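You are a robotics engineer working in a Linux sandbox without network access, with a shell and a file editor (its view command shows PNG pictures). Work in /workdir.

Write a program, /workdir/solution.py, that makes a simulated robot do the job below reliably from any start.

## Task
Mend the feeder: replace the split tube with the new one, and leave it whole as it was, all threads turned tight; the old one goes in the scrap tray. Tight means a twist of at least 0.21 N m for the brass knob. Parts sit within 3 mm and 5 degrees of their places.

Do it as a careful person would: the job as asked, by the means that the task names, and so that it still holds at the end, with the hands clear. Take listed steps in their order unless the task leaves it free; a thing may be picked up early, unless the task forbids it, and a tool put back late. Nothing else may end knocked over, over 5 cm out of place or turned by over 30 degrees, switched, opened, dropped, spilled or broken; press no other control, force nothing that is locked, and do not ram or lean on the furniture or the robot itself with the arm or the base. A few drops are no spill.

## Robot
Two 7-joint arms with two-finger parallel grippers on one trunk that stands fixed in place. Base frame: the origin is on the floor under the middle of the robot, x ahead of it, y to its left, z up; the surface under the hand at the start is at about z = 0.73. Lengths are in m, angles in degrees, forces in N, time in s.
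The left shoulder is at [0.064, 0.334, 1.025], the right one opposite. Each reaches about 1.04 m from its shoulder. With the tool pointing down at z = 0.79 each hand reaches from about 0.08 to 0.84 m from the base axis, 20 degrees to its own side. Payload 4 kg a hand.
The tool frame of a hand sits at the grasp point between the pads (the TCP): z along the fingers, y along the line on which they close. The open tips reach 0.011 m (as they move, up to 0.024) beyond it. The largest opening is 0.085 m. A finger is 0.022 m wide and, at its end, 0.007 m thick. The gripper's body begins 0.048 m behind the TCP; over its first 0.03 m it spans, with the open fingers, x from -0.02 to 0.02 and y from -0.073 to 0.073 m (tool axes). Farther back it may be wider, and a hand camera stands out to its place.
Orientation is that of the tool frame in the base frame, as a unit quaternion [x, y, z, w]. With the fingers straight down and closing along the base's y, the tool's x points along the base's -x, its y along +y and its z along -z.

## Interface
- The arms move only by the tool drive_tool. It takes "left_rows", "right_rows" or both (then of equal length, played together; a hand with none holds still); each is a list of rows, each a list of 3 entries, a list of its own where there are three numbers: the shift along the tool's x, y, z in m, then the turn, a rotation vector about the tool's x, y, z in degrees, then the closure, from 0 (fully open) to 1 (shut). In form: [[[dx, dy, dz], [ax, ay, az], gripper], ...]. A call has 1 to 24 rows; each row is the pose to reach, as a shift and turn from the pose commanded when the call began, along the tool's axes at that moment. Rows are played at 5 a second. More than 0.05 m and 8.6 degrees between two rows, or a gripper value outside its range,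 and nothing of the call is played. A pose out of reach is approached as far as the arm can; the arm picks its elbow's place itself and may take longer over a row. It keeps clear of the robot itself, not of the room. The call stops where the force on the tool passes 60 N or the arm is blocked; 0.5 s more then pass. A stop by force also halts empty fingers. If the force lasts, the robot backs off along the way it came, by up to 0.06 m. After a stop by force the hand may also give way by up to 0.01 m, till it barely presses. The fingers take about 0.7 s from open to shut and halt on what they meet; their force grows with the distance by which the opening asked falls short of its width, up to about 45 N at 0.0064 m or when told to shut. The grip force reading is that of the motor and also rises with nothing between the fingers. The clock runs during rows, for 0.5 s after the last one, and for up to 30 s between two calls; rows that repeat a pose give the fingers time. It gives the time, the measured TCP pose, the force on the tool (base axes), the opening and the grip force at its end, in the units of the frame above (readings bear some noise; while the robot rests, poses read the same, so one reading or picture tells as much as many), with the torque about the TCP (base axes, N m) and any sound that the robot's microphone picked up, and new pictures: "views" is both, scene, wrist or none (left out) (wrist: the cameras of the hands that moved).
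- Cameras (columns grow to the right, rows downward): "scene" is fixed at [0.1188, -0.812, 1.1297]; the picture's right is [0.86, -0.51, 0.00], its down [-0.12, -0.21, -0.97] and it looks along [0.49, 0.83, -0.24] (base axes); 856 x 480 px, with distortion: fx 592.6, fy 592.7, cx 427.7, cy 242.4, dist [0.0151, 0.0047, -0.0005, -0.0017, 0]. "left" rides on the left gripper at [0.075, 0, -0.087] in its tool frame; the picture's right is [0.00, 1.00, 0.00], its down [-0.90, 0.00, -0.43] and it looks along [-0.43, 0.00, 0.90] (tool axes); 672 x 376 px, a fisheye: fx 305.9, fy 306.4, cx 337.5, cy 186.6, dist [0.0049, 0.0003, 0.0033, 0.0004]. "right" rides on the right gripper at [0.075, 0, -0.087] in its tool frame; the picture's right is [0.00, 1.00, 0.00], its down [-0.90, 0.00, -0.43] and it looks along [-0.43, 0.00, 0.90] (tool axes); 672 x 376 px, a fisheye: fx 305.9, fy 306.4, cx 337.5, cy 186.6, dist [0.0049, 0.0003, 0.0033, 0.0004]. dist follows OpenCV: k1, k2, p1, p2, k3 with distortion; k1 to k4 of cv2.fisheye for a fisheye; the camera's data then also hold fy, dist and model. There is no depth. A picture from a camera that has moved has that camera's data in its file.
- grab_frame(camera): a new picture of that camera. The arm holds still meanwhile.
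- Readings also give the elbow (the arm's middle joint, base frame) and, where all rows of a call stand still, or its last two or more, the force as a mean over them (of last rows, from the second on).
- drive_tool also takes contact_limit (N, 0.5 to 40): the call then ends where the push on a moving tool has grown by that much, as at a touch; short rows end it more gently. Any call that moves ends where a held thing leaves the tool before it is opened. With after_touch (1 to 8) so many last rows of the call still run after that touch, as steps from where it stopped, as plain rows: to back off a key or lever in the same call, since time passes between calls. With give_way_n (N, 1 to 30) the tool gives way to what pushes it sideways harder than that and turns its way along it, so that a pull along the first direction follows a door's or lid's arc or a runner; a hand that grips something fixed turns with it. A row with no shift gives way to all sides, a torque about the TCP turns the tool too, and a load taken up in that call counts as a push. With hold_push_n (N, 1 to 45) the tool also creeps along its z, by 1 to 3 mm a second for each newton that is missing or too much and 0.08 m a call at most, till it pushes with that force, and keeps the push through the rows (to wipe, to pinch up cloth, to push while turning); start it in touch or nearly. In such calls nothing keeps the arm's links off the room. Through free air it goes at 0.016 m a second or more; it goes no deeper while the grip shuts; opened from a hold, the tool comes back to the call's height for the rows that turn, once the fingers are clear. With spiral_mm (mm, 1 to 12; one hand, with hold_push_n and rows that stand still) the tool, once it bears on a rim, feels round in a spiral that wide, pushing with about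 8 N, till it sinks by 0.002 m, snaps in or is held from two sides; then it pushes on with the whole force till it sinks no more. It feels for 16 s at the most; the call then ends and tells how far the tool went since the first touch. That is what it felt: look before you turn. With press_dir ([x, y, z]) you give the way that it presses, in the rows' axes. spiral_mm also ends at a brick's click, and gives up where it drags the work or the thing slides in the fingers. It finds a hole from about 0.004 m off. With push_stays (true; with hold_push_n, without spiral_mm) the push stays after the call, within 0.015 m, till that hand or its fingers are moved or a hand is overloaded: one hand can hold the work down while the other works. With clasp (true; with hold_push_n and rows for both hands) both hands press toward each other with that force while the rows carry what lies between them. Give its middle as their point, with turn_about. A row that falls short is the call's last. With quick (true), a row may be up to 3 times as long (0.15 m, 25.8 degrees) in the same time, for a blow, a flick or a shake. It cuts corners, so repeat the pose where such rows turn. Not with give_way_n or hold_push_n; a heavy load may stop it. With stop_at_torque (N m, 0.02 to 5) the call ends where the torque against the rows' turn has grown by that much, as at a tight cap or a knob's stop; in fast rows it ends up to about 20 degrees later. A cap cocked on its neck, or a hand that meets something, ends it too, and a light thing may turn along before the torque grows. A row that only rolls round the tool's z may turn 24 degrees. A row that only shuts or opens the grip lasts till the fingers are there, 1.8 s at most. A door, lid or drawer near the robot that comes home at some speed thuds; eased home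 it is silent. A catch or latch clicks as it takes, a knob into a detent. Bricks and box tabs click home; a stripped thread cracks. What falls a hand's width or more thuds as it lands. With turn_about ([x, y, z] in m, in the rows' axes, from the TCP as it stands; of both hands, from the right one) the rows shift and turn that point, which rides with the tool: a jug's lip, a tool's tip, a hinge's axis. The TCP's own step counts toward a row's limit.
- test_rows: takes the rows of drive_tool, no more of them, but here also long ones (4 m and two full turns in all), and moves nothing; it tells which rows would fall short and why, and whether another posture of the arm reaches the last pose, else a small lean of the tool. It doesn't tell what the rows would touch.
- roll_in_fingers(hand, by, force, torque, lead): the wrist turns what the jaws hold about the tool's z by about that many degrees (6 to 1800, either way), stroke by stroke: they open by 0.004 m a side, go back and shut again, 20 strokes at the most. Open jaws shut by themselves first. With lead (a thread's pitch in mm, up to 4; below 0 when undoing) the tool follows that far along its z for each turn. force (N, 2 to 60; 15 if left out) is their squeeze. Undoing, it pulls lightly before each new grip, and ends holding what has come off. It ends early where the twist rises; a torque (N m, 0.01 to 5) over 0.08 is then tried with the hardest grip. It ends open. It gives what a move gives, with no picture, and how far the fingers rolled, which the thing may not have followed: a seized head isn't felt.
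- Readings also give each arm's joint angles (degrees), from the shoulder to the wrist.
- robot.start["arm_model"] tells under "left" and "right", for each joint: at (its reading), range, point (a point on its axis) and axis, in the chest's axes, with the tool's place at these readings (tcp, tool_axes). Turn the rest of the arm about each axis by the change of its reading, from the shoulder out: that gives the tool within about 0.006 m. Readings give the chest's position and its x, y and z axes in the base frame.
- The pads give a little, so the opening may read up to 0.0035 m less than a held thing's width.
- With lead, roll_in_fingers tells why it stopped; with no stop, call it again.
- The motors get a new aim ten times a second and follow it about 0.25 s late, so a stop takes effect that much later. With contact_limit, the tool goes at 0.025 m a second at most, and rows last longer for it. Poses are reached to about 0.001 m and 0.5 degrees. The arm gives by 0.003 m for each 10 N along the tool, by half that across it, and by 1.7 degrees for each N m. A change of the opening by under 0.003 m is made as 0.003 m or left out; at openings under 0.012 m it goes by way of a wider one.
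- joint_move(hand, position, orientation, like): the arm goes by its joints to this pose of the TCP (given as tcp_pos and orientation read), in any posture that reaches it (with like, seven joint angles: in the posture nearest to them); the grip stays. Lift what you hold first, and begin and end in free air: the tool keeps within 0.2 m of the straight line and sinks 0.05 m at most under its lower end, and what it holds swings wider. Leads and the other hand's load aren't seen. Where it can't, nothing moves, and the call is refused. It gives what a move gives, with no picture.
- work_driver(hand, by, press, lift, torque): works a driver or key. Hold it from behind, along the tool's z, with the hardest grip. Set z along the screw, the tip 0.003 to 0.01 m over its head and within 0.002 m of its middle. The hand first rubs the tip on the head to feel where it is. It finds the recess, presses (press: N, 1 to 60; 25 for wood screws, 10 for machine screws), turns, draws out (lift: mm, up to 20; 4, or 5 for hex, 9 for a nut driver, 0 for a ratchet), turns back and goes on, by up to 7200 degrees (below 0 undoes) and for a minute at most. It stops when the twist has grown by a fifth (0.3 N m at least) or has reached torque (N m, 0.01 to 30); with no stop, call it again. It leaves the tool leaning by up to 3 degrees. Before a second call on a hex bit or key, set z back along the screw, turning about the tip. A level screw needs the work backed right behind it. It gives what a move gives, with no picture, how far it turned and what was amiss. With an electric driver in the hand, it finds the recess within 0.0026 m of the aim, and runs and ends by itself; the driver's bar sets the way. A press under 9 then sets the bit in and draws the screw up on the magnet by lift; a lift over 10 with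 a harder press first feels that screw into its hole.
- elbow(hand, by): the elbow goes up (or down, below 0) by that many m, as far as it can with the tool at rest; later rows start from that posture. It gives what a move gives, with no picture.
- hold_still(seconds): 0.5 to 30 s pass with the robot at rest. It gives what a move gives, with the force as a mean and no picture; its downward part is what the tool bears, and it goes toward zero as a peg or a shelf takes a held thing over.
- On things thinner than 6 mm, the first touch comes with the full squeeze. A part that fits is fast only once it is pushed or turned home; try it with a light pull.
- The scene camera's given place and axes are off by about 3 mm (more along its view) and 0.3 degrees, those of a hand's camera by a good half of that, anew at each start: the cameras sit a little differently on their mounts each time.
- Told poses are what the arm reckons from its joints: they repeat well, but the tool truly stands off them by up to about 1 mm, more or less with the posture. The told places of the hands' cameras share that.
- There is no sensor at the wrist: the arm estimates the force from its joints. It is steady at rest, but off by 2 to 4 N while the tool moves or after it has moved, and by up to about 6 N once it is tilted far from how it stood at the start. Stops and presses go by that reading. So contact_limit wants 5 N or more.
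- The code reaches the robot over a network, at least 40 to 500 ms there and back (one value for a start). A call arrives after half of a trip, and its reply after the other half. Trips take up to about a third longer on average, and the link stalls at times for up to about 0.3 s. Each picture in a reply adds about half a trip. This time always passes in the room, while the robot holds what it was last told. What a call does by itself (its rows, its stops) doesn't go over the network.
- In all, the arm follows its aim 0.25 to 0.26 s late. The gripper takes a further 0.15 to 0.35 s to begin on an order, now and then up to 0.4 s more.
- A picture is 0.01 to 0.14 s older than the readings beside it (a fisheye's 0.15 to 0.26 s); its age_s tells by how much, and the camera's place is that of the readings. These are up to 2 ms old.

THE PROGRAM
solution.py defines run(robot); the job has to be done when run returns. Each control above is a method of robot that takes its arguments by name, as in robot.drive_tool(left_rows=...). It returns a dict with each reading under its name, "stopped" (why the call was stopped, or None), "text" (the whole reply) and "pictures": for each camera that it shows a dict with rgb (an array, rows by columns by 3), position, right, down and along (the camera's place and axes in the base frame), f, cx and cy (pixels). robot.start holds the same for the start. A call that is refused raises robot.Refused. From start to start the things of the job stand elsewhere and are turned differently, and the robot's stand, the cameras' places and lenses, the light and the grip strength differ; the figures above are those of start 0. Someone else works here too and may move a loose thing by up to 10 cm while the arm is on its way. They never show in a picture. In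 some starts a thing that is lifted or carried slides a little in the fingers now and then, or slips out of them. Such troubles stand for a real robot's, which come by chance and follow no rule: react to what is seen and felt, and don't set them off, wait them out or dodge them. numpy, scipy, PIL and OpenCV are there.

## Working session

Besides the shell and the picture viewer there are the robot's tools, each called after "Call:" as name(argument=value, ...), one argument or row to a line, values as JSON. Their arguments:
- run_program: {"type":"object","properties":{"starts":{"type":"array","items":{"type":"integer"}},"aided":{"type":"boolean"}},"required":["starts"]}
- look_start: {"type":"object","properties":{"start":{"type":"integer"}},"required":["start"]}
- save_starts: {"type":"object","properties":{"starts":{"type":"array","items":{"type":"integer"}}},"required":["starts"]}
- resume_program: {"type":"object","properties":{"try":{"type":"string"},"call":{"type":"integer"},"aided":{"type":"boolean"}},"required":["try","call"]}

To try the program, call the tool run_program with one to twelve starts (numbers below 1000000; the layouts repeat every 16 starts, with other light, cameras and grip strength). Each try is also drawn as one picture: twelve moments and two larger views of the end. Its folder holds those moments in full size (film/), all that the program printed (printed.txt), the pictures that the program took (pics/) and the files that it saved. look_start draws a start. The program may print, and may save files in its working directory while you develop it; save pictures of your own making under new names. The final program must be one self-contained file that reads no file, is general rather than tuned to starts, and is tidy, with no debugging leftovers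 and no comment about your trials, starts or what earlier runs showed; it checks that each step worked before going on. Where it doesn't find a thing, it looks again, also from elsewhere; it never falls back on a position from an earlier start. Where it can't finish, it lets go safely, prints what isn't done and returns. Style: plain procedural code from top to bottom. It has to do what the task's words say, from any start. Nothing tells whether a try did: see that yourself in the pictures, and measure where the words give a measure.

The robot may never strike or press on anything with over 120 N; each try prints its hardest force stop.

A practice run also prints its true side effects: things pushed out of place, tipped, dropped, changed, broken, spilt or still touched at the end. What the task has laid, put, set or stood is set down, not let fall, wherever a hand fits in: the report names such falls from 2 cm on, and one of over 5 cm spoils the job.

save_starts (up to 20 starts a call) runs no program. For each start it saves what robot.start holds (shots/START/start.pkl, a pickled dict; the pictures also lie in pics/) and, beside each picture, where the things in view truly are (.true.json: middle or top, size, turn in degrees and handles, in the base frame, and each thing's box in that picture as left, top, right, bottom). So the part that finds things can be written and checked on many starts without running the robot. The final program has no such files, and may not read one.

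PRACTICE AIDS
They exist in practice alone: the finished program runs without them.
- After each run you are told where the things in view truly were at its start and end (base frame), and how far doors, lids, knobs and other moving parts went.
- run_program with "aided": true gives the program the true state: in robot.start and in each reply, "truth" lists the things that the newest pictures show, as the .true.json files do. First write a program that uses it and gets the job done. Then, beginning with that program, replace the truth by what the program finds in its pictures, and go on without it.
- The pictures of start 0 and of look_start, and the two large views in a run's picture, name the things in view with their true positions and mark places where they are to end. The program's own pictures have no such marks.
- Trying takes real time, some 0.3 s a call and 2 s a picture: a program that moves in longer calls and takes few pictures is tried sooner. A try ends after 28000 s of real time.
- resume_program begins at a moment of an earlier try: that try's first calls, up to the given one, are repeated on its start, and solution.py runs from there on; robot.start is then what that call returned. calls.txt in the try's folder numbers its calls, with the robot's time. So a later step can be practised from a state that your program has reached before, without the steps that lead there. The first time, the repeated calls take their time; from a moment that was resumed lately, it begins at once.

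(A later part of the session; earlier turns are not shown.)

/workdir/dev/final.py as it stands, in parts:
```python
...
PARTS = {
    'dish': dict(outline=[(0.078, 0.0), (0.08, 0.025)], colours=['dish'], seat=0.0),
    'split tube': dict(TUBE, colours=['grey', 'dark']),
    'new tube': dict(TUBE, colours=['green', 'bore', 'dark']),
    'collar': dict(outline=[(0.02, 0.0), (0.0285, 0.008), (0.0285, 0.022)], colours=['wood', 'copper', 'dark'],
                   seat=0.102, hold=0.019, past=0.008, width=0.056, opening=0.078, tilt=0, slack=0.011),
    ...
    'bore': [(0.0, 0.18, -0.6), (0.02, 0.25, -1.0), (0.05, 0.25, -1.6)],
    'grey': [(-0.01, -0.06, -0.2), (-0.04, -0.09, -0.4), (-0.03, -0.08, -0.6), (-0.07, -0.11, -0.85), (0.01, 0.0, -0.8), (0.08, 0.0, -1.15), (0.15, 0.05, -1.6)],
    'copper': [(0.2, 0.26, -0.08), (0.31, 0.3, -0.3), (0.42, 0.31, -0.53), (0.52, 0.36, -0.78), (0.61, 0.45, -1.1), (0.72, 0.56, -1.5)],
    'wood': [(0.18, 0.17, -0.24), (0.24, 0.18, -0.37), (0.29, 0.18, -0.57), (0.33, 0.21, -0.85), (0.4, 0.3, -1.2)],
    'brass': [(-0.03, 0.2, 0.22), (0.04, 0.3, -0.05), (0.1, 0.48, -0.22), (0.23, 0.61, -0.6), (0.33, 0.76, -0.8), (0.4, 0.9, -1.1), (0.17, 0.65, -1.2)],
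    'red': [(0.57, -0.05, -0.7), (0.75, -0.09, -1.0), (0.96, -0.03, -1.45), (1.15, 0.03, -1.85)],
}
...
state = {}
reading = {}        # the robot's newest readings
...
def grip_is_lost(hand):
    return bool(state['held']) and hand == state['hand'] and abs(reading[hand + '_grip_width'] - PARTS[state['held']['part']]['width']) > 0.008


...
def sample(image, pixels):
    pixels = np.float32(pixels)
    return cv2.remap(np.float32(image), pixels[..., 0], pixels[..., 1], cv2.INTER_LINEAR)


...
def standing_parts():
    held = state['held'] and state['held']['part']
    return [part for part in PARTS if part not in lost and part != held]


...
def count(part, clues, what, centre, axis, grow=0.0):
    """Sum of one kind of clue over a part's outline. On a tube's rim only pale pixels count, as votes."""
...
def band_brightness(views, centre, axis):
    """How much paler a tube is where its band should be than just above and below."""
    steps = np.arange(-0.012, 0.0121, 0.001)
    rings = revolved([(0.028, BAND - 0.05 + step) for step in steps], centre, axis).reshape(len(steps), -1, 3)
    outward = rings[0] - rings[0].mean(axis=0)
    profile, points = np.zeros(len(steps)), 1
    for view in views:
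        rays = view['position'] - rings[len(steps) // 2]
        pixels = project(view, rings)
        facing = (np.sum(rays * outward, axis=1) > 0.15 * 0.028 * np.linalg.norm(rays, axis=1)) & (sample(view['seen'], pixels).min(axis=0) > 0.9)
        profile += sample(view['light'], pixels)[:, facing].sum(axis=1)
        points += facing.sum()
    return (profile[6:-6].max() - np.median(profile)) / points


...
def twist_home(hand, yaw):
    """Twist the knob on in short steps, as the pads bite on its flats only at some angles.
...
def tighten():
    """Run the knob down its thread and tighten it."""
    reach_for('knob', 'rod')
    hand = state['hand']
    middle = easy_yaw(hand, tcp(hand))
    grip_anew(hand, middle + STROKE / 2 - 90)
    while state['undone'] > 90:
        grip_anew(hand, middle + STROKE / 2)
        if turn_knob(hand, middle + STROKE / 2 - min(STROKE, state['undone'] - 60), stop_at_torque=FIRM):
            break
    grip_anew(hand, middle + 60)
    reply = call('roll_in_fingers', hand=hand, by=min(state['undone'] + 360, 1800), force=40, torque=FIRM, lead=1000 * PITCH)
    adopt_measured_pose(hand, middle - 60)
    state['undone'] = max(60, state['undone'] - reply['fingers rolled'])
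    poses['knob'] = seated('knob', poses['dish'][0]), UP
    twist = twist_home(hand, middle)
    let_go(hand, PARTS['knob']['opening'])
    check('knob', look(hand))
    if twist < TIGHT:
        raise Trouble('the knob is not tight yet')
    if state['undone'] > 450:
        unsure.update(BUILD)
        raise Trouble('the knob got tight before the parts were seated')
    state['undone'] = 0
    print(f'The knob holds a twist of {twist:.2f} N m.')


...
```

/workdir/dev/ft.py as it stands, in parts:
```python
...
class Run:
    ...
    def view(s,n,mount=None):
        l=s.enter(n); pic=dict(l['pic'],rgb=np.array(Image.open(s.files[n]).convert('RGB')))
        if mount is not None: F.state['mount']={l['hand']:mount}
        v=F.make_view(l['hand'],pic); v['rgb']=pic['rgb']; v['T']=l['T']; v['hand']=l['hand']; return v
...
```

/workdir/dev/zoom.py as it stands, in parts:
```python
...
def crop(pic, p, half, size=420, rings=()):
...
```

```bash
cd /workdir && cp dev/final.py dev/final_v9.py && python3 - <<'EOF'
p='dev/final.py'
s=open(p).read()
def rep(old,new):
    global s
    assert s.count(old)==1, old
    s=s.replace(old,new)
rep("""    twist = twist_home(hand, middle)
""","""    running = state['undone'] > 60 and not reply['stopped']
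    twist = 0.0 if running else twist_home(hand, middle)
""")
rep("""(-0.07, -0.11, -0.85), (0.01, 0.0, -0.8),""","""(-0.07, -0.11, -0.85),
             (0.01, 0.0, -0.8),""")
rep("""(0.23, 0.61, -0.6), (0.33, 0.76, -0.8),""","""(0.23, 0.61, -0.6),
              (0.33, 0.76, -0.8),""")
rep("""    return bool(state['held']) and hand == state['hand'] and abs(reading[hand + '_grip_width'] - PARTS[state['held']['part']]['width']) > 0.008
""","""    held = state['held']
    return bool(held) and hand == state['hand'] and abs(reading[hand + '_grip_width'] - PARTS[held['part']]['width']) > 0.008
""")
rep("""        facing = (np.sum(rays * outward, axis=1) > 0.15 * 0.028 * np.linalg.norm(rays, axis=1)) & (sample(view['seen'], pixels).min(axis=0) > 0.9)
""","""        facing = np.sum(rays * outward, axis=1) > 0.15 * 0.028 * np.linalg.norm(rays, axis=1)
        facing &= sample(view['seen'], pixels).min(axis=0) > 0.9
""")
open(p,'w').write(s)
EOF
cp dev/final.py solution.py; diff dev/final_v9.py dev/final.py | grep -c '^[<>]'; python3 -c "import solution" ; rm -rf __pycache__; python3 -m pyflakes solution.py 2>/dev/null; df -h /workdir | tail -1
```

```text
15
/dev/vda        252G  8.4G   73G  11% /
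```

Call:
run_program(
  starts=[344,345,346,347,348,349,350,351,352,353,354,355],
)

```text
start 344: the program ran to its end; ended at 659 s after 383 calls; force stops 0; side effects: none; picture: runs/077_start344/film.png
truly, at the start (base frame, m): feeder dish middle [0.514, -0.105, 0.819], turned -150.0 degrees; new tube middle [0.487, -0.343, 0.78], turned -4.0 degrees; copper roof middle [0.514, -0.105, 0.875], turned -150.0 degrees; brass knob middle [0.514, -0.105, 0.909], turned -150.0 degrees; split tube middle [0.514, -0.105, 0.79], turned -150.0 degrees; feeder scrap top [0.63, 0.25, 0.734], turned -90.0 degrees
truly, at the end (base frame, m): feeder dish middle [0.514, -0.105, 0.819], turned -150.0 degrees; new tube middle [0.513, -0.104, 0.79], turned 25.0 degrees; copper roof middle [0.513, -0.105, 0.875], turned -140.0 degrees; brass knob middle [0.514, -0.105, 0.909], turned -159.0 degrees; split tube middle [0.637, 0.255, 0.784], turned -127.0 degrees; feeder scrap top [0.63, 0.25, 0.734], turned -90.0 degrees; scrap tray middle [0.63, 0.25, 0.747], turned -90.0 degrees
The knob holds a twist of 0.40 N m.
The feeder is mended and the split tube is in the scrap tray.

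start 345: the program ran to its end; ended at 656 s after 414 calls; force stops 0; side effects: none; picture: runs/077_start345/film.png
truly, at the start (base frame, m): feeder dish middle [0.516, -0.146, 0.819], turned -67.0 degrees; new tube middle [0.675, -0.16, 0.78], turned 37.0 degrees; copper roof middle [0.516, -0.146, 0.875], turned -67.0 degrees; brass knob middle [0.516, -0.146, 0.909], turned -67.0 degrees; split tube middle [0.516, -0.146, 0.79], turned -67.0 degrees; feeder scrap top [0.63, 0.15, 0.734], turned -90.0 degrees
truly, at the end (base frame, m): feeder dish middle [0.516, -0.146, 0.819], turned -67.0 degrees; new tube middle [0.517, -0.145, 0.79], turned 63.0 degrees; copper roof middle [0.516, -0.146, 0.875], turned -70.0 degrees; brass knob middle [0.516, -0.146, 0.909], turned -74.0 degrees; split tube middle [0.637, 0.153, 0.784], turned -47.0 degrees; feeder scrap top [0.63, 0.15, 0.734], turned -90.0 degrees
Trying again: the collar has been moved
Trying again: the collar has been moved
The knob holds a twist of 0.35 N m.
The feeder is mended and the split tube is in the scrap tray.

start 346: the program ran to its end; ended at 880 s after 559 calls; force stops 0; side effects: none; picture: runs/077_start346/film.png
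truly, at the start (base frame, m): feeder dish middle [0.603, -0.031, 0.819], turned -106.0 degrees; new tube middle [0.547, -0.201, 0.78], turned -128.0 degrees; wooden collar middle [0.603, -0.031, 0.843], turned -106.0 degrees; copper roof middle [0.603, -0.031, 0.875], turned -106.0 degrees; brass knob middle [0.603, -0.031, 0.909], turned -106.0 degrees; split tube middle [0.603, -0.031, 0.79], turned -106.0 degrees; feeder scrap top [0.63, 0.25, 0.734], turned -90.0 degrees; scrap tray middle [0.63, 0.25, 0.747], turned -90.0 degrees
truly, at the end (base frame, m): feeder dish middle [0.602, -0.031, 0.819], turned -106.0 degrees; new tube middle [0.603, -0.032, 0.79], turned -128.0 degrees; wooden collar middle [0.602, -0.032, 0.843], turned -90.0 degrees; copper roof middle [0.602, -0.03, 0.875], turned -110.0 degrees; brass knob middle [0.602, -0.031, 0.909], turned -52.0 degrees; split tube middle [0.635, 0.255, 0.784], turned -97.0 degrees; feeder scrap top [0.63, 0.25, 0.734], turned -90.0 degrees; scrap tray middle [0.63, 0.25, 0.747], turned -90.0 degrees
Trying again: the split tube slipped out of the fingers
Trying again: the roof slipped out of the fingers
Trying again: the knob slipped out of the fingers
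The knob holds a twist of 0.33 N m.
The feeder is mended and the split tube is in the scrap tray.

start 347: the program ran to its end; ended at 603 s after 370 calls; force stops 0; side effects: none; picture: runs/077_start347/film.png
truly, at the start (base frame, m): feeder dish middle [0.597, -0.216, 0.819], turned -85.0 degrees; new tube middle [0.461, -0.302, 0.78], turned 6.0 degrees; wooden collar middle [0.597, -0.216, 0.843], turned -85.0 degrees; copper roof middle [0.597, -0.216, 0.875], turned -85.0 degrees; brass knob middle [0.597, -0.216, 0.909], turned -85.0 degrees; split tube middle [0.597, -0.216, 0.79], turned -85.0 degrees; feeder scrap top [0.63, 0.2, 0.734], turned -90.0 degrees; scrap tray middle [0.63, 0.2, 0.747], turned -90.0 degrees
truly, at the end (base frame, m): feeder dish middle [0.597, -0.216, 0.819], turned -85.0 degrees; new tube middle [0.598, -0.215, 0.79], turned 14.0 degrees; wooden collar middle [0.597, -0.216, 0.843], turned -75.0 degrees; copper roof middle [0.597, -0.215, 0.875], turned -74.0 degrees; brass knob middle [0.597, -0.216, 0.909], turned -114.0 degrees; split tube middle [0.638, 0.206, 0.784], turned -102.0 degrees; feeder scrap top [0.63, 0.2, 0.734], turned -90.0 degrees
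The knob holds a twist of 0.36 N m.
The feeder is mended and the split tube is in the scrap tray.

start 348: the program ran to its end; ended at 606 s after 360 calls; force stops 0; side effects: none; picture: runs/077_start348/film.png
truly, at the start (base frame, m): feeder dish middle [0.678, -0.065, 0.819], turned -96.0 degrees; new tube middle [0.629, -0.262, 0.78], turned -63.0 degrees; copper roof middle [0.678, -0.065, 0.875], turned -96.0 degrees; brass knob middle [0.678, -0.065, 0.909], turned -96.0 degrees; split tube middle [0.678, -0.065, 0.79], turned -96.0 degrees; feeder scrap top [0.63, 0.25, 0.734], turned -90.0 degrees; scrap tray middle [0.63, 0.25, 0.747], turned -90.0 degrees
truly, at the end (base frame, m): feeder dish middle [0.678, -0.065, 0.819], turned -96.0 degrees; new tube middle [0.679, -0.065, 0.79], turned -71.0 degrees; copper roof middle [0.679, -0.066, 0.875], turned -7.0 degrees; brass knob middle [0.678, -0.065, 0.909], turned -104.0 degrees; split tube middle [0.634, 0.253, 0.784], turned -105.0 degrees; feeder scrap top [0.63, 0.25, 0.734], turned -90.0 degrees; scrap tray middle [0.63, 0.25, 0.747], turned -90.0 degrees
The knob holds a twist of 0.40 N m.
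The feeder is mended and the split tube is in the scrap tray.

start 349: the program ran to its end; ended at 585 s after 371 calls; force stops 0; side effects: none; picture: runs/077_start349/film.png
truly, at the start (base frame, m): feeder dish middle [0.698, -0.168, 0.819], turned -94.0 degrees; new tube middle [0.556, -0.198, 0.78], turned -69.0 degrees; copper roof middle [0.698, -0.168, 0.875], turned -94.0 degrees; brass knob middle [0.698, -0.168, 0.909], turned -94.0 degrees; split tube middle [0.698, -0.168, 0.79], turned -94.0 degrees; feeder scrap top [0.73, 0.15, 0.734], turned -90.0 degrees
truly, at the end (base frame, m): feeder dish middle [0.698, -0.168, 0.819], turned -94.0 degrees; new tube middle [0.699, -0.167, 0.79], turned -92.0 degrees; copper roof middle [0.697, -0.168, 0.875], turned -127.0 degrees; brass knob middle [0.698, -0.168, 0.909], turned -112.0 degrees; split tube middle [0.733, 0.156, 0.784], turned -102.0 degrees; feeder scrap top [0.73, 0.15, 0.734], turned -90.0 degrees
The knob holds a twist of 0.38 N m.
The feeder is mended and the split tube is in the scrap tray.

start 350: the program ran to its end; ended at 824 s after 508 calls; force stops 0; side effects: none; picture: runs/077_start350/film.png
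truly, at the start (base frame, m): feeder dish middle [0.723, -0.177, 0.819], turned -4.0 degrees; new tube middle [0.665, -0.433, 0.78], turned 66.0 degrees; wooden collar middle [0.723, -0.177, 0.843], turned -4.0 degrees; copper roof middle [0.723, -0.177, 0.875], turned -4.0 degrees; brass knob middle [0.723, -0.177, 0.909], turned -4.0 degrees; split tube middle [0.723, -0.177, 0.79], turned -4.0 degrees; feeder scrap top [0.73, 0.15, 0.734], turned -90.0 degrees
truly, at the end (base frame, m): feeder dish middle [0.723, -0.177, 0.819], turned -4.0 degrees; new tube middle [0.723, -0.176, 0.79], turned 4.0 degrees; wooden collar middle [0.723, -0.177, 0.843], turned 8.0 degrees; copper roof middle [0.723, -0.176, 0.875], turned -24.0 degrees; brass knob middle [0.723, -0.177, 0.909], turned -33.0 degrees; split tube middle [0.737, 0.157, 0.784], turned -2.0 degrees; feeder scrap top [0.73, 0.15, 0.734], turned -90.0 degrees
Trying again: the roof slipped out of the fingers
Trying again: the new tube slipped out of the fingers
The knob holds a twist of 0.35 N m.
The feeder is mended and the split tube is in the scrap tray.

start 351: the program ran to its end; ended at 586 s after 367 calls; force stops 0; side effects: none; picture: runs/077_start351/film.png
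truly, at the start (base frame, m): feeder dish middle [0.536, -0.055, 0.819], turned -77.0 degrees; new tube middle [0.703, -0.103, 0.78], turned 41.0 degrees; copper roof middle [0.536, -0.055, 0.875], turned -77.0 degrees; brass knob middle [0.536, -0.055, 0.909], turned -77.0 degrees; split tube middle [0.536, -0.055, 0.79], turned -77.0 degrees; feeder scrap top [0.63, 0.25, 0.734], turned -90.0 degrees; scrap tray middle [0.63, 0.25, 0.747], turned -90.0 degrees
truly, at the end (base frame, m): feeder dish middle [0.536, -0.055, 0.819], turned -77.0 degrees; new tube middle [0.537, -0.055, 0.79], turned 81.0 degrees; copper roof middle [0.537, -0.056, 0.875], turned -82.0 degrees; brass knob middle [0.536, -0.055, 0.909], turned -99.0 degrees; split tube middle [0.637, 0.253, 0.784], turned -49.0 degrees; feeder scrap top [0.63, 0.25, 0.734], turned -90.0 degrees; scrap tray middle [0.63, 0.25, 0.747], turned -90.0 degrees
The knob holds a twist of 0.41 N m.
The feeder is mended and the split tube is in the scrap tray.

start 352: the program ran to its end; ended at 731 s after 388 calls; force stops 0; side effects: none; picture: runs/077_start352/film.png
truly, at the start (base frame, m): feeder dish middle [0.581, -0.167, 0.819], turned -157.0 degrees; new tube middle [0.538, -0.373, 0.78], turned 92.0 degrees; copper roof middle [0.581, -0.167, 0.875], turned -157.0 degrees; brass knob middle [0.581, -0.167, 0.909], turned -157.0 degrees; split tube middle [0.581, -0.167, 0.79], turned -157.0 degrees; feeder scrap top [0.63, 0.2, 0.734], turned -90.0 degrees; scrap tray middle [0.63, 0.2, 0.747], turned -90.0 degrees
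truly, at the end (base frame, m): feeder dish middle [0.58, -0.167, 0.819], turned -157.0 degrees; new tube middle [0.579, -0.167, 0.79], turned 114.0 degrees; copper roof middle [0.579, -0.166, 0.875], turned 163.0 degrees; brass knob middle [0.58, -0.167, 0.909], turned -165.0 degrees; split tube middle [0.636, 0.206, 0.784], turned -148.0 degrees; feeder scrap top [0.63, 0.2, 0.734], turned -90.0 degrees
The knob holds a twist of 0.46 N m.
The feeder is mended and the split tube is in the scrap tray.

start 353: the program ran to its end; ended at 652 s after 446 calls; force stops 0; side effects: none; picture: runs/077_start353/film.png
truly, at the start (base frame, m): feeder dish middle [0.509, 0.07, 0.819], turned -78.0 degrees; new tube middle [0.521, -0.095, 0.78], turned 131.0 degrees; wooden collar middle [0.509, 0.07, 0.843], turned -78.0 degrees; copper roof middle [0.509, 0.07, 0.875], turned -78.0 degrees; brass knob middle [0.509, 0.07, 0.909], turned -78.0 degrees; split tube middle [0.509, 0.07, 0.79], turned -78.0 degrees; feeder scrap top [0.63, 0.3, 0.734], turned -90.0 degrees
truly, at the end (base frame, m): feeder dish middle [0.508, 0.073, 0.819], turned -81.0 degrees; new tube middle [0.508, 0.073, 0.79], turned 132.0 degrees; wooden collar middle [0.508, 0.073, 0.843], turned -70.0 degrees; copper roof middle [0.508, 0.074, 0.875], turned -56.0 degrees; brass knob middle [0.508, 0.073, 0.909], turned -101.0 degrees; split tube middle [0.637, 0.303, 0.784], turned -38.0 degrees; feeder scrap top [0.63, 0.3, 0.734], turned -90.0 degrees; scrap tray middle [0.63, 0.3, 0.747], turned -90.0 degrees
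The knob holds a twist of 0.35 N m.
The feeder is mended and the split tube is in the scrap tray.

start 354: the program ran to its end; ended at 714 s after 406 calls; force stops 0; side effects: none; picture: runs/077_start354/film.png
truly, at the start (base frame, m): feeder dish middle [0.532, -0.07, 0.819], turned -79.0 degrees; new tube middle [0.488, -0.253, 0.78], turned 12.0 degrees; copper roof middle [0.532, -0.07, 0.875], turned -79.0 degrees; brass knob middle [0.532, -0.07, 0.909], turned -79.0 degrees; split tube middle [0.532, -0.07, 0.79], turned -79.0 degrees; feeder scrap top [0.63, 0.3, 0.734], turned -90.0 degrees; scrap tray middle [0.63, 0.3, 0.747], turned -90.0 degrees
truly, at the end (base frame, m): feeder dish middle [0.532, -0.07, 0.819], turned -79.0 degrees; new tube middle [0.532, -0.07, 0.79], turned 31.0 degrees; copper roof middle [0.532, -0.07, 0.875], turned -72.0 degrees; brass knob middle [0.532, -0.07, 0.909], turned -149.0 degrees; split tube middle [0.637, 0.3, 0.784], turned -44.0 degrees; feeder scrap top [0.63, 0.3, 0.734], turned -90.0 degrees; scrap tray middle [0.63, 0.3, 0.747], turned -90.0 degrees
Trying again: the knob is not where it should be
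The knob holds a twist of 0.48 N m.
The feeder is mended and the split tube is in the scrap tray.

start 355: the program ran to its end; ended at 662 s after 423 calls; force stops 0; side effects: none; picture: runs/077_start355/film.png
truly, at the start (base frame, m): feeder dish middle [0.654, 0.027, 0.819], turned -138.0 degrees; new tube middle [0.643, -0.196, 0.78], turned 147.0 degrees; copper roof middle [0.654, 0.027, 0.875], turned -138.0 degrees; brass knob middle [0.654, 0.027, 0.909], turned -138.0 degrees; split tube middle [0.654, 0.027, 0.79], turned -138.0 degrees; feeder scrap top [0.73, 0.25, 0.734], turned -90.0 degrees
truly, at the end (base frame, m): feeder dish middle [0.654, 0.027, 0.819], turned -138.0 degrees; new tube middle [0.656, 0.027, 0.79], turned 131.0 degrees; copper roof middle [0.655, 0.028, 0.875], turned -82.0 degrees; brass knob middle [0.654, 0.027, 0.909], turned -159.0 degrees; split tube middle [0.738, 0.251, 0.784], turned -122.0 degrees; feeder scrap top [0.73, 0.25, 0.734], turned -90.0 degrees
The knob holds a twist of 0.39 N m.
The feeder is mended and the split tube is in the scrap tray.
```

```bash
cd /workdir && cat > dev/ends.py <<'EOF'
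import sys, glob
from PIL import Image, ImageDraw
dirs = sorted(glob.glob(f'runs/{sys.argv[1]}_start*'))
W = Image.new('RGB', (4*380, 3*290))
for i, d in enumerate(dirs):
    im = Image.open(sorted(glob.glob(d + '/film/*.png'))[-1]).convert('RGB')
    w, h = im.size
    im = im.crop((int(w*.18), int(h*.2), int(w*.78), h)).resize((380, 290), Image.LANCZOS)
    ImageDraw.Draw(im).text((4, 4), d.split('start')[1], fill='white')
    W.paste(im, ((i % 4)*380, (i//4)*290))
W.save('pics/z.png')
EOF
python3 dev/ends.py 077
```

```text
(no output)
```

View /workdir/pics/z.png

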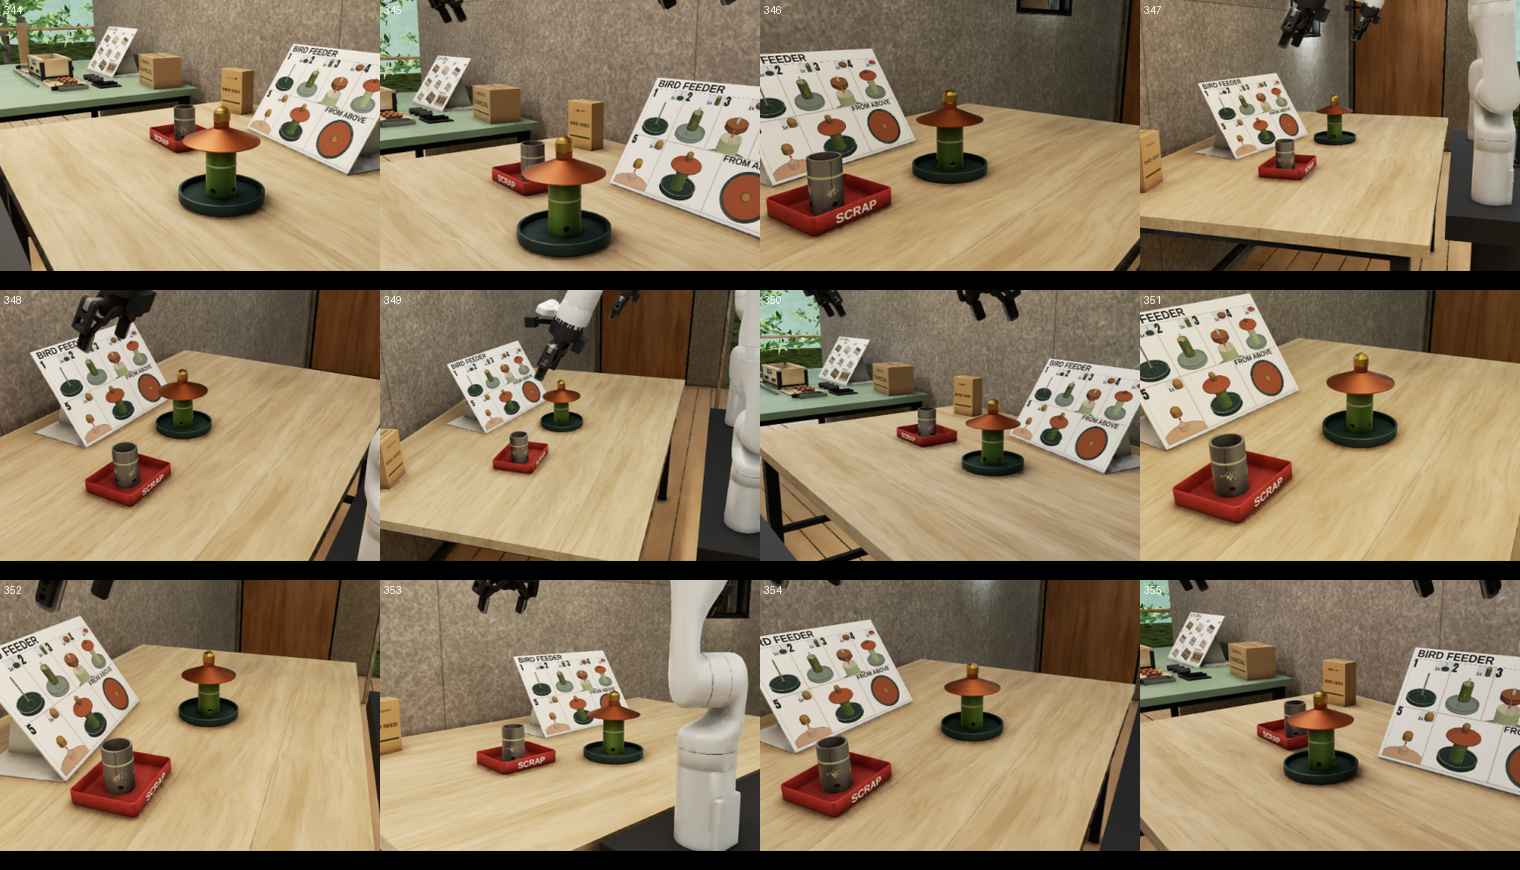

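Call:
run_program(
  starts=[356,357,358,359,360,361,362,363,364,365,366,367],
)

```text
start 356: the program ran to its end; ended at 581 s after 369 calls; force stops 0; side effects: none; picture: runs/078_start356/film.png
truly, at the start (base frame, m): feeder dish middle [0.615, -0.081, 0.819], turned -164.0 degrees; new tube middle [0.794, -0.117, 0.78], turned 178.0 degrees; copper roof middle [0.615, -0.081, 0.875], turned -164.0 degrees; brass knob middle [0.615, -0.081, 0.909], turned -164.0 degrees; split tube middle [0.615, -0.081, 0.79], turned -164.0 degrees; feeder scrap top [0.73, 0.3, 0.734], turned -90.0 degrees
truly, at the end (base frame, m): feeder dish middle [0.614, -0.08, 0.819], turned -164.0 degrees; new tube middle [0.616, -0.081, 0.79], turned -145.0 degrees; copper roof middle [0.613, -0.081, 0.875], turned -178.0 degrees; brass knob middle [0.614, -0.08, 0.909], turned 166.0 degrees; split tube middle [0.735, 0.305, 0.784], turned -133.0 degrees; feeder scrap top [0.73, 0.3, 0.734], turned -90.0 degrees
The knob holds a twist of 0.37 N m.
The feeder is mended and the split tube is in the scrap tray.

start 357: the program ran to its end; ended at 659 s after 410 calls; force stops 0; side effects: none; picture: runs/078_start357/film.png
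truly, at the start (base frame, m): feeder dish middle [0.637, 0.056, 0.819], turned -139.0 degrees; new tube middle [0.624, -0.141, 0.78], turned -14.0 degrees; wooden collar middle [0.637, 0.056, 0.843], turned -139.0 degrees; copper roof middle [0.637, 0.056, 0.875], turned -139.0 degrees; brass knob middle [0.637, 0.056, 0.909], turned -139.0 degrees; split tube middle [0.637, 0.056, 0.79], turned -139.0 degrees; feeder scrap top [0.68, 0.35, 0.734], turned -90.0 degrees
truly, at the end (base frame, m): feeder dish middle [0.638, 0.056, 0.819], turned -139.0 degrees; new tube middle [0.639, 0.056, 0.79], turned -33.0 degrees; copper roof middle [0.638, 0.056, 0.875], turned -93.0 degrees; brass knob middle [0.638, 0.056, 0.909], turned -154.0 degrees; split tube middle [0.685, 0.355, 0.784], turned -109.0 degrees; feeder scrap top [0.68, 0.35, 0.734], turned -90.0 degrees; scrap tray middle [0.68, 0.35, 0.747], turned -90.0 degrees
Trying again: the roof slipped out of the fingers
The knob holds a twist of 0.36 N m.
The feeder is mended and the split tube is in the scrap tray.

start 358: the program ran to its end; ended at 658 s after 359 calls; force stops 0; side effects: none; picture: runs/078_start358/film.png
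truly, at the start (base frame, m): feeder dish middle [0.482, -0.066, 0.819], turned -111.0 degrees; new tube middle [0.635, -0.39, 0.78], turned 8.0 degrees; wooden collar middle [0.482, -0.066, 0.843], turned -111.0 degrees; copper roof middle [0.482, -0.066, 0.875], turned -111.0 degrees; brass knob middle [0.482, -0.066, 0.909], turned -111.0 degrees; split tube middle [0.482, -0.066, 0.79], turned -111.0 degrees; feeder scrap top [0.63, 0.15, 0.734], turned -90.0 degrees
truly, at the end (base frame, m): feeder dish middle [0.482, -0.066, 0.819], turned -111.0 degrees; new tube middle [0.482, -0.065, 0.79], turned 45.0 degrees; wooden collar middle [0.481, -0.066, 0.843], turned -112.0 degrees; copper roof middle [0.481, -0.066, 0.875], turned -139.0 degrees; brass knob middle [0.482, -0.066, 0.909], turned -125.0 degrees; split tube middle [0.637, 0.157, 0.784], turned -84.0 degrees; feeder scrap top [0.63, 0.15, 0.734], turned -90.0 degrees; bird feeder leaflet middle [0.831, -0.286, 0.863], turned -85.0 degrees
The knob holds a twist of 0.42 N m.
The feeder is mended and the split tube is in the scrap tray.

start 359: the program ran to its end; ended at 589 s after 389 calls; force stops 0; side effects: none; picture: runs/078_start359/film.png
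truly, at the start (base frame, m): feeder dish middle [0.548, -0.142, 0.819], turned -151.0 degrees; new tube middle [0.729, -0.215, 0.78], turned -132.0 degrees; copper roof middle [0.548, -0.142, 0.875], turned -151.0 degrees; brass knob middle [0.548, -0.142, 0.909], turned -151.0 degrees; split tube middle [0.548, -0.142, 0.79], turned -151.0 degrees; feeder scrap top [0.68, 0.2, 0.734], turned -90.0 degrees; scrap tray middle [0.68, 0.2, 0.747], turned -90.0 degrees
truly, at the end (base frame, m): feeder dish middle [0.548, -0.142, 0.819], turned -151.0 degrees; new tube middle [0.549, -0.142, 0.79], turned -91.0 degrees; copper roof middle [0.547, -0.142, 0.875], turned -153.0 degrees; brass knob middle [0.548, -0.142, 0.909], turned -161.0 degrees; split tube middle [0.685, 0.205, 0.784], turned -132.0 degrees; feeder scrap top [0.68, 0.2, 0.734], turned -90.0 degrees
The knob holds a twist of 0.40 N m.
The feeder is mended and the split tube is in the scrap tray.

start 360: the program ran to its end; ended at 682 s after 432 calls; force stops 0; side effects: none; picture: runs/078_start360/film.png
truly, at the start (base frame, m): feeder dish middle [0.514, -0.105, 0.819], turned -150.0 degrees; new tube middle [0.487, -0.343, 0.78], turned -4.0 degrees; copper roof middle [0.514, -0.105, 0.875], turned -150.0 degrees; brass knob middle [0.514, -0.105, 0.909], turned -150.0 degrees; split tube middle [0.514, -0.105, 0.79], turned -150.0 degrees; feeder scrap top [0.63, 0.25, 0.734], turned -90.0 degrees
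truly, at the end (base frame, m): feeder dish middle [0.514, -0.105, 0.819], turned -150.0 degrees; new tube middle [0.514, -0.103, 0.79], turned 29.0 degrees; copper roof middle [0.514, -0.104, 0.875], turned -58.0 degrees; brass knob middle [0.514, -0.105, 0.909], turned -159.0 degrees; split tube middle [0.635, 0.257, 0.784], turned -127.0 degrees; feeder scrap top [0.63, 0.25, 0.734], turned -90.0 degrees; scrap tray middle [0.63, 0.25, 0.747], turned -90.0 degrees
The knob holds a twist of 0.35 N m.
The feeder is mended and the split tube is in the scrap tray.

start 361: the program ran to its end; ended at 609 s after 369 calls; force stops 0; side effects: none; picture: runs/078_start361/film.png
truly, at the start (base frame, m): feeder dish middle [0.516, -0.145, 0.819], turned -67.0 degrees; new tube middle [0.675, -0.16, 0.78], turned 37.0 degrees; copper roof middle [0.516, -0.145, 0.875], turned -67.0 degrees; brass knob middle [0.516, -0.145, 0.909], turned -67.0 degrees; split tube middle [0.516, -0.145, 0.79], turned -67.0 degrees; feeder scrap top [0.63, 0.15, 0.734], turned -90.0 degrees
truly, at the end (base frame, m): feeder dish middle [0.517, -0.146, 0.819], turned -66.0 degrees; new tube middle [0.517, -0.146, 0.79], turned 60.0 degrees; copper roof middle [0.517, -0.147, 0.875], turned -89.0 degrees; brass knob middle [0.517, -0.146, 0.909], turned -105.0 degrees; split tube middle [0.637, 0.156, 0.784], turned -43.0 degrees; feeder scrap top [0.63, 0.15, 0.734], turned -90.0 degrees
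The knob holds a twist of 0.37 N m.
The feeder is mended and the split tube is in the scrap tray.

start 362: the program ran to its end; ended at 743 s after 414 calls; force stops 0; side effects: none; picture: runs/078_start362/film.png
truly, at the start (base frame, m): feeder dish middle [0.603, -0.031, 0.819], turned -106.0 degrees; new tube middle [0.547, -0.201, 0.78], turned -128.0 degrees; copper roof middle [0.603, -0.031, 0.875], turned -106.0 degrees; brass knob middle [0.603, -0.031, 0.909], turned -106.0 degrees; split tube middle [0.603, -0.031, 0.79], turned -106.0 degrees; feeder scrap top [0.63, 0.25, 0.734], turned -90.0 degrees
truly, at the end (base frame, m): feeder dish middle [0.602, -0.031, 0.819], turned -106.0 degrees; new tube middle [0.603, -0.03, 0.79], turned -128.0 degrees; copper roof middle [0.602, -0.03, 0.875], turned -128.0 degrees; brass knob middle [0.602, -0.031, 0.909], turned -131.0 degrees; split tube middle [0.637, 0.255, 0.784], turned -94.0 degrees; feeder scrap top [0.63, 0.25, 0.734], turned -90.0 degrees; scrap tray middle [0.63, 0.25, 0.747], turned -90.0 degrees
The knob holds a twist of 0.36 N m.
The feeder is mended and the split tube is in the scrap tray.

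start 363: the program ran to its end; ended at 696 s after 455 calls; force stops 0; side effects: none; picture: runs/078_start363/film.png
truly, at the start (base frame, m): feeder dish middle [0.597, -0.216, 0.819], turned -85.0 degrees; new tube middle [0.461, -0.302, 0.78], turned 6.0 degrees; copper roof middle [0.597, -0.216, 0.875], turned -85.0 degrees; brass knob middle [0.597, -0.216, 0.909], turned -85.0 degrees; split tube middle [0.597, -0.216, 0.79], turned -85.0 degrees; feeder scrap top [0.63, 0.2, 0.734], turned -90.0 degrees; scrap tray middle [0.63, 0.2, 0.747], turned -90.0 degrees
truly, at the end (base frame, m): feeder dish middle [0.596, -0.216, 0.819], turned -85.0 degrees; new tube middle [0.597, -0.215, 0.79], turned 14.0 degrees; copper roof middle [0.596, -0.216, 0.875], turned -65.0 degrees; brass knob middle [0.596, -0.216, 0.909], turned -114.0 degrees; split tube middle [0.641, 0.207, 0.784], turned -102.0 degrees; feeder scrap top [0.63, 0.2, 0.734], turned -90.0 degrees
Trying again: the knob is not tight yet
The knob holds a twist of 0.34 N m.
The feeder is mended and the split tube is in the scrap tray.

start 364: the program ran to its end; ended at 738 s after 381 calls; force stops 0; side effects: none; picture: runs/078_start364/film.png
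truly, at the start (base frame, m): feeder dish middle [0.678, -0.065, 0.819], turned -96.0 degrees; new tube middle [0.629, -0.262, 0.78], turned -63.0 degrees; copper roof middle [0.678, -0.065, 0.875], turned -96.0 degrees; brass knob middle [0.678, -0.065, 0.909], turned -96.0 degrees; split tube middle [0.678, -0.065, 0.79], turned -96.0 degrees; feeder scrap top [0.63, 0.25, 0.734], turned -90.0 degrees
truly, at the end (base frame, m): feeder dish middle [0.678, -0.065, 0.819], turned -96.0 degrees; new tube middle [0.679, -0.064, 0.79], turned -71.0 degrees; copper roof middle [0.679, -0.065, 0.875], turned -116.0 degrees; brass knob middle [0.678, -0.065, 0.909], turned -111.0 degrees; split tube middle [0.635, 0.254, 0.784], turned -105.0 degrees; feeder scrap top [0.63, 0.25, 0.734], turned -90.0 degrees; scrap tray middle [0.63, 0.25, 0.747], turned -90.0 degrees
The knob holds a twist of 0.48 N m.
The feeder is mended and the split tube is in the scrap tray.

start 365: the program ran to its end; ended at 807 s after 507 calls; force stops 0; side effects: none; picture: runs/078_start365/film.png
truly, at the start (base frame, m): feeder dish middle [0.698, -0.168, 0.819], turned -94.0 degrees; new tube middle [0.556, -0.198, 0.78], turned -69.0 degrees; copper roof middle [0.698, -0.168, 0.875], turned -94.0 degrees; brass knob middle [0.698, -0.168, 0.909], turned -94.0 degrees; split tube middle [0.698, -0.168, 0.79], turned -94.0 degrees; feeder scrap top [0.73, 0.15, 0.734], turned -90.0 degrees
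truly, at the end (base frame, m): feeder dish middle [0.698, -0.168, 0.819], turned -94.0 degrees; new tube middle [0.699, -0.167, 0.79], turned 178.0 degrees; copper roof middle [0.698, -0.167, 0.875], turned -127.0 degrees; brass knob middle [0.698, -0.168, 0.909], turned -117.0 degrees; split tube middle [0.74, 0.158, 0.784], turned -99.0 degrees; feeder scrap top [0.73, 0.15, 0.734], turned -90.0 degrees
Trying again: the new tube slipped out of the fingers
The knob holds a twist of 0.35 N m.
The feeder is mended and the split tube is in the scrap tray.

start 366: the program ran to its end; ended at 665 s after 420 calls; force stops 0; side effects: none; picture: runs/078_start366/film.png
truly, at the start (base frame, m): feeder dish middle [0.723, -0.178, 0.819], turned -4.0 degrees; new tube middle [0.665, -0.434, 0.78], turned 66.0 degrees; copper roof middle [0.723, -0.178, 0.875], turned -4.0 degrees; brass knob middle [0.723, -0.178, 0.909], turned -4.0 degrees; split tube middle [0.723, -0.178, 0.79], turned -4.0 degrees; feeder scrap top [0.73, 0.15, 0.734], turned -90.0 degrees; scrap tray middle [0.73, 0.15, 0.747], turned -90.0 degrees
truly, at the end (base frame, m): feeder dish middle [0.723, -0.178, 0.819], turned -4.0 degrees; new tube middle [0.724, -0.177, 0.79], turned 87.0 degrees; copper roof middle [0.723, -0.178, 0.875], turned -10.0 degrees; brass knob middle [0.723, -0.178, 0.909], turned -26.0 degrees; split tube middle [0.736, 0.158, 0.784], turned -1.0 degrees; feeder scrap top [0.73, 0.15, 0.734], turned -90.0 degrees
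The knob holds a twist of 0.38 N m.
The feeder is mended and the split tube is in the scrap tray.

start 367: the program ran to its end; ended at 589 s after 370 calls; force stops 0; side effects: none; picture: runs/078_start367/film.png
truly, at the start (base frame, m): feeder dish middle [0.536, -0.055, 0.819], turned -77.0 degrees; new tube middle [0.703, -0.103, 0.78], turned 41.0 degrees; wooden collar middle [0.536, -0.055, 0.843], turned -77.0 degrees; copper roof middle [0.536, -0.055, 0.875], turned -77.0 degrees; brass knob middle [0.536, -0.055, 0.909], turned -77.0 degrees; split tube middle [0.536, -0.055, 0.79], turned -77.0 degrees; feeder scrap top [0.63, 0.25, 0.734], turned -90.0 degrees; scrap tray middle [0.63, 0.25, 0.747], turned -90.0 degrees
truly, at the end (base frame, m): feeder dish middle [0.537, -0.055, 0.819], turned -77.0 degrees; new tube middle [0.537, -0.054, 0.79], turned 81.0 degrees; wooden collar middle [0.536, -0.054, 0.843], turned -78.0 degrees; copper roof middle [0.537, -0.054, 0.875], turned -82.0 degrees; brass knob middle [0.537, -0.055, 0.909], turned -96.0 degrees; split tube middle [0.636, 0.254, 0.784], turned -50.0 degrees; feeder scrap top [0.63, 0.25, 0.734], turned -90.0 degrees; scrap tray middle [0.63, 0.25, 0.747], turned -90.0 degrees
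The knob holds a twist of 0.37 N m.
The feeder is mended and the split tube is in the scrap tray.
```

```bash
cd /workdir && python3 dev/ends.py 078 && python3 - <<'EOF'
from PIL import Image
import glob
z=Image.open('pics/z.png')
im=Image.open(sorted(glob.glob('runs/078_start365/film/*.png'))[-1]).convert('RGB')
f=Image.open('runs/078_start365/film.png').crop((0,0,1280,600)).resize((1024,480))
W=Image.new('RGB',(1520,870+480)); W.paste(z,(0,0)); W.paste(f,(0,870))
w,h=im.size
W.paste(im.crop((int(w*.35),int(h*.25),int(w*.65),int(h*.8))).resize((490,480),Image.LANCZOS),(1026,870))
W.save('pics/z.png')
EOF
cmp solution.py runs/078_start367/solution.py && cmp solution.py runs/077_start344/solution.py && echo "solution.py is the tried file"; grep -nE "truth|open\(|pickle|import |sleep|start [0-9]|trial|debug" solution.py; grep -n "print(" solution.py
```

```text
solution.py is the tried file
2:import cv2
3:import numpy as np
4:from scipy.optimize import minimize
5:from scipy.spatial.transform import Rotation
1181:    print('Trying again:', trouble)
1239:    print(f'The knob holds a twist of {twist:.2f} N m.')
1349:        print('The hand could not be taken away:', trouble)
1392:        print('The feeder is mended and the split tube is in the scrap tray.')
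1394:        print('Not done:', '; '.join([str(reason)] + left_undone()))
```

View /workdir/pics/z.png

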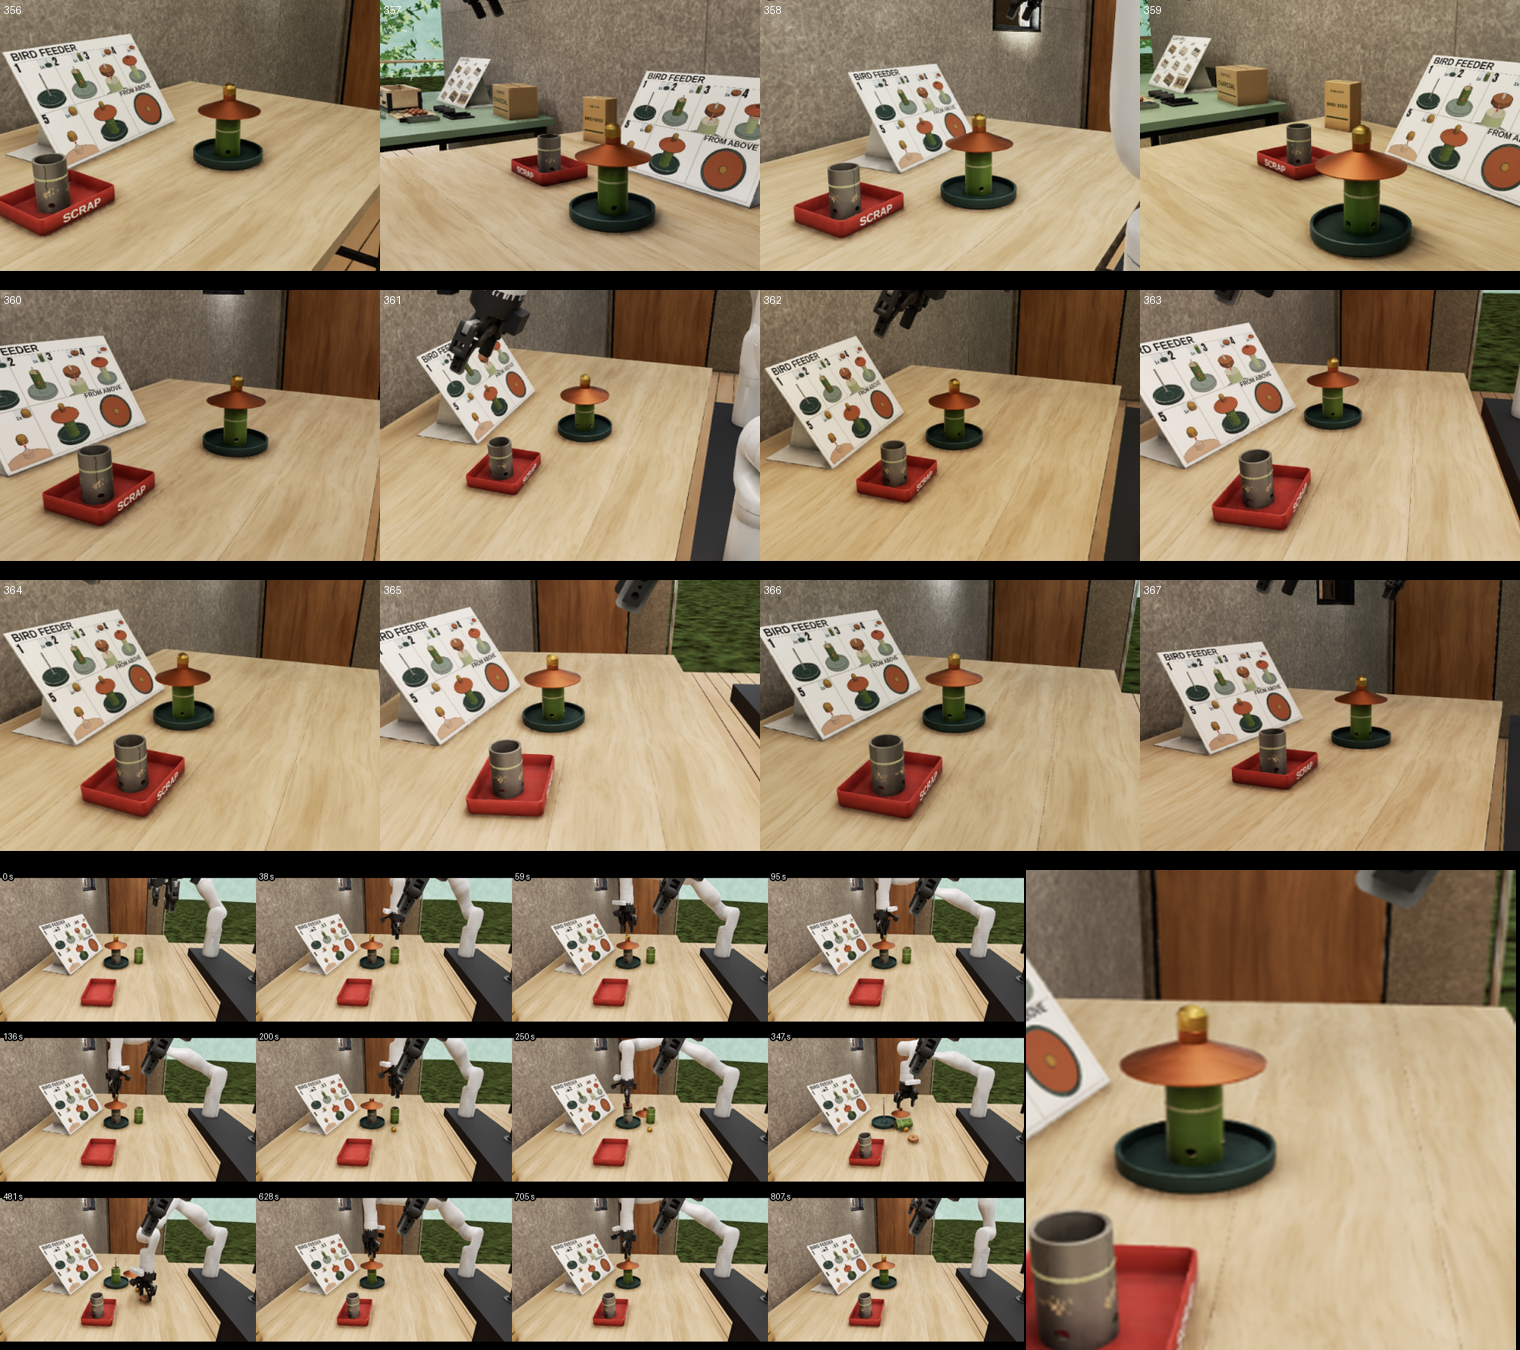

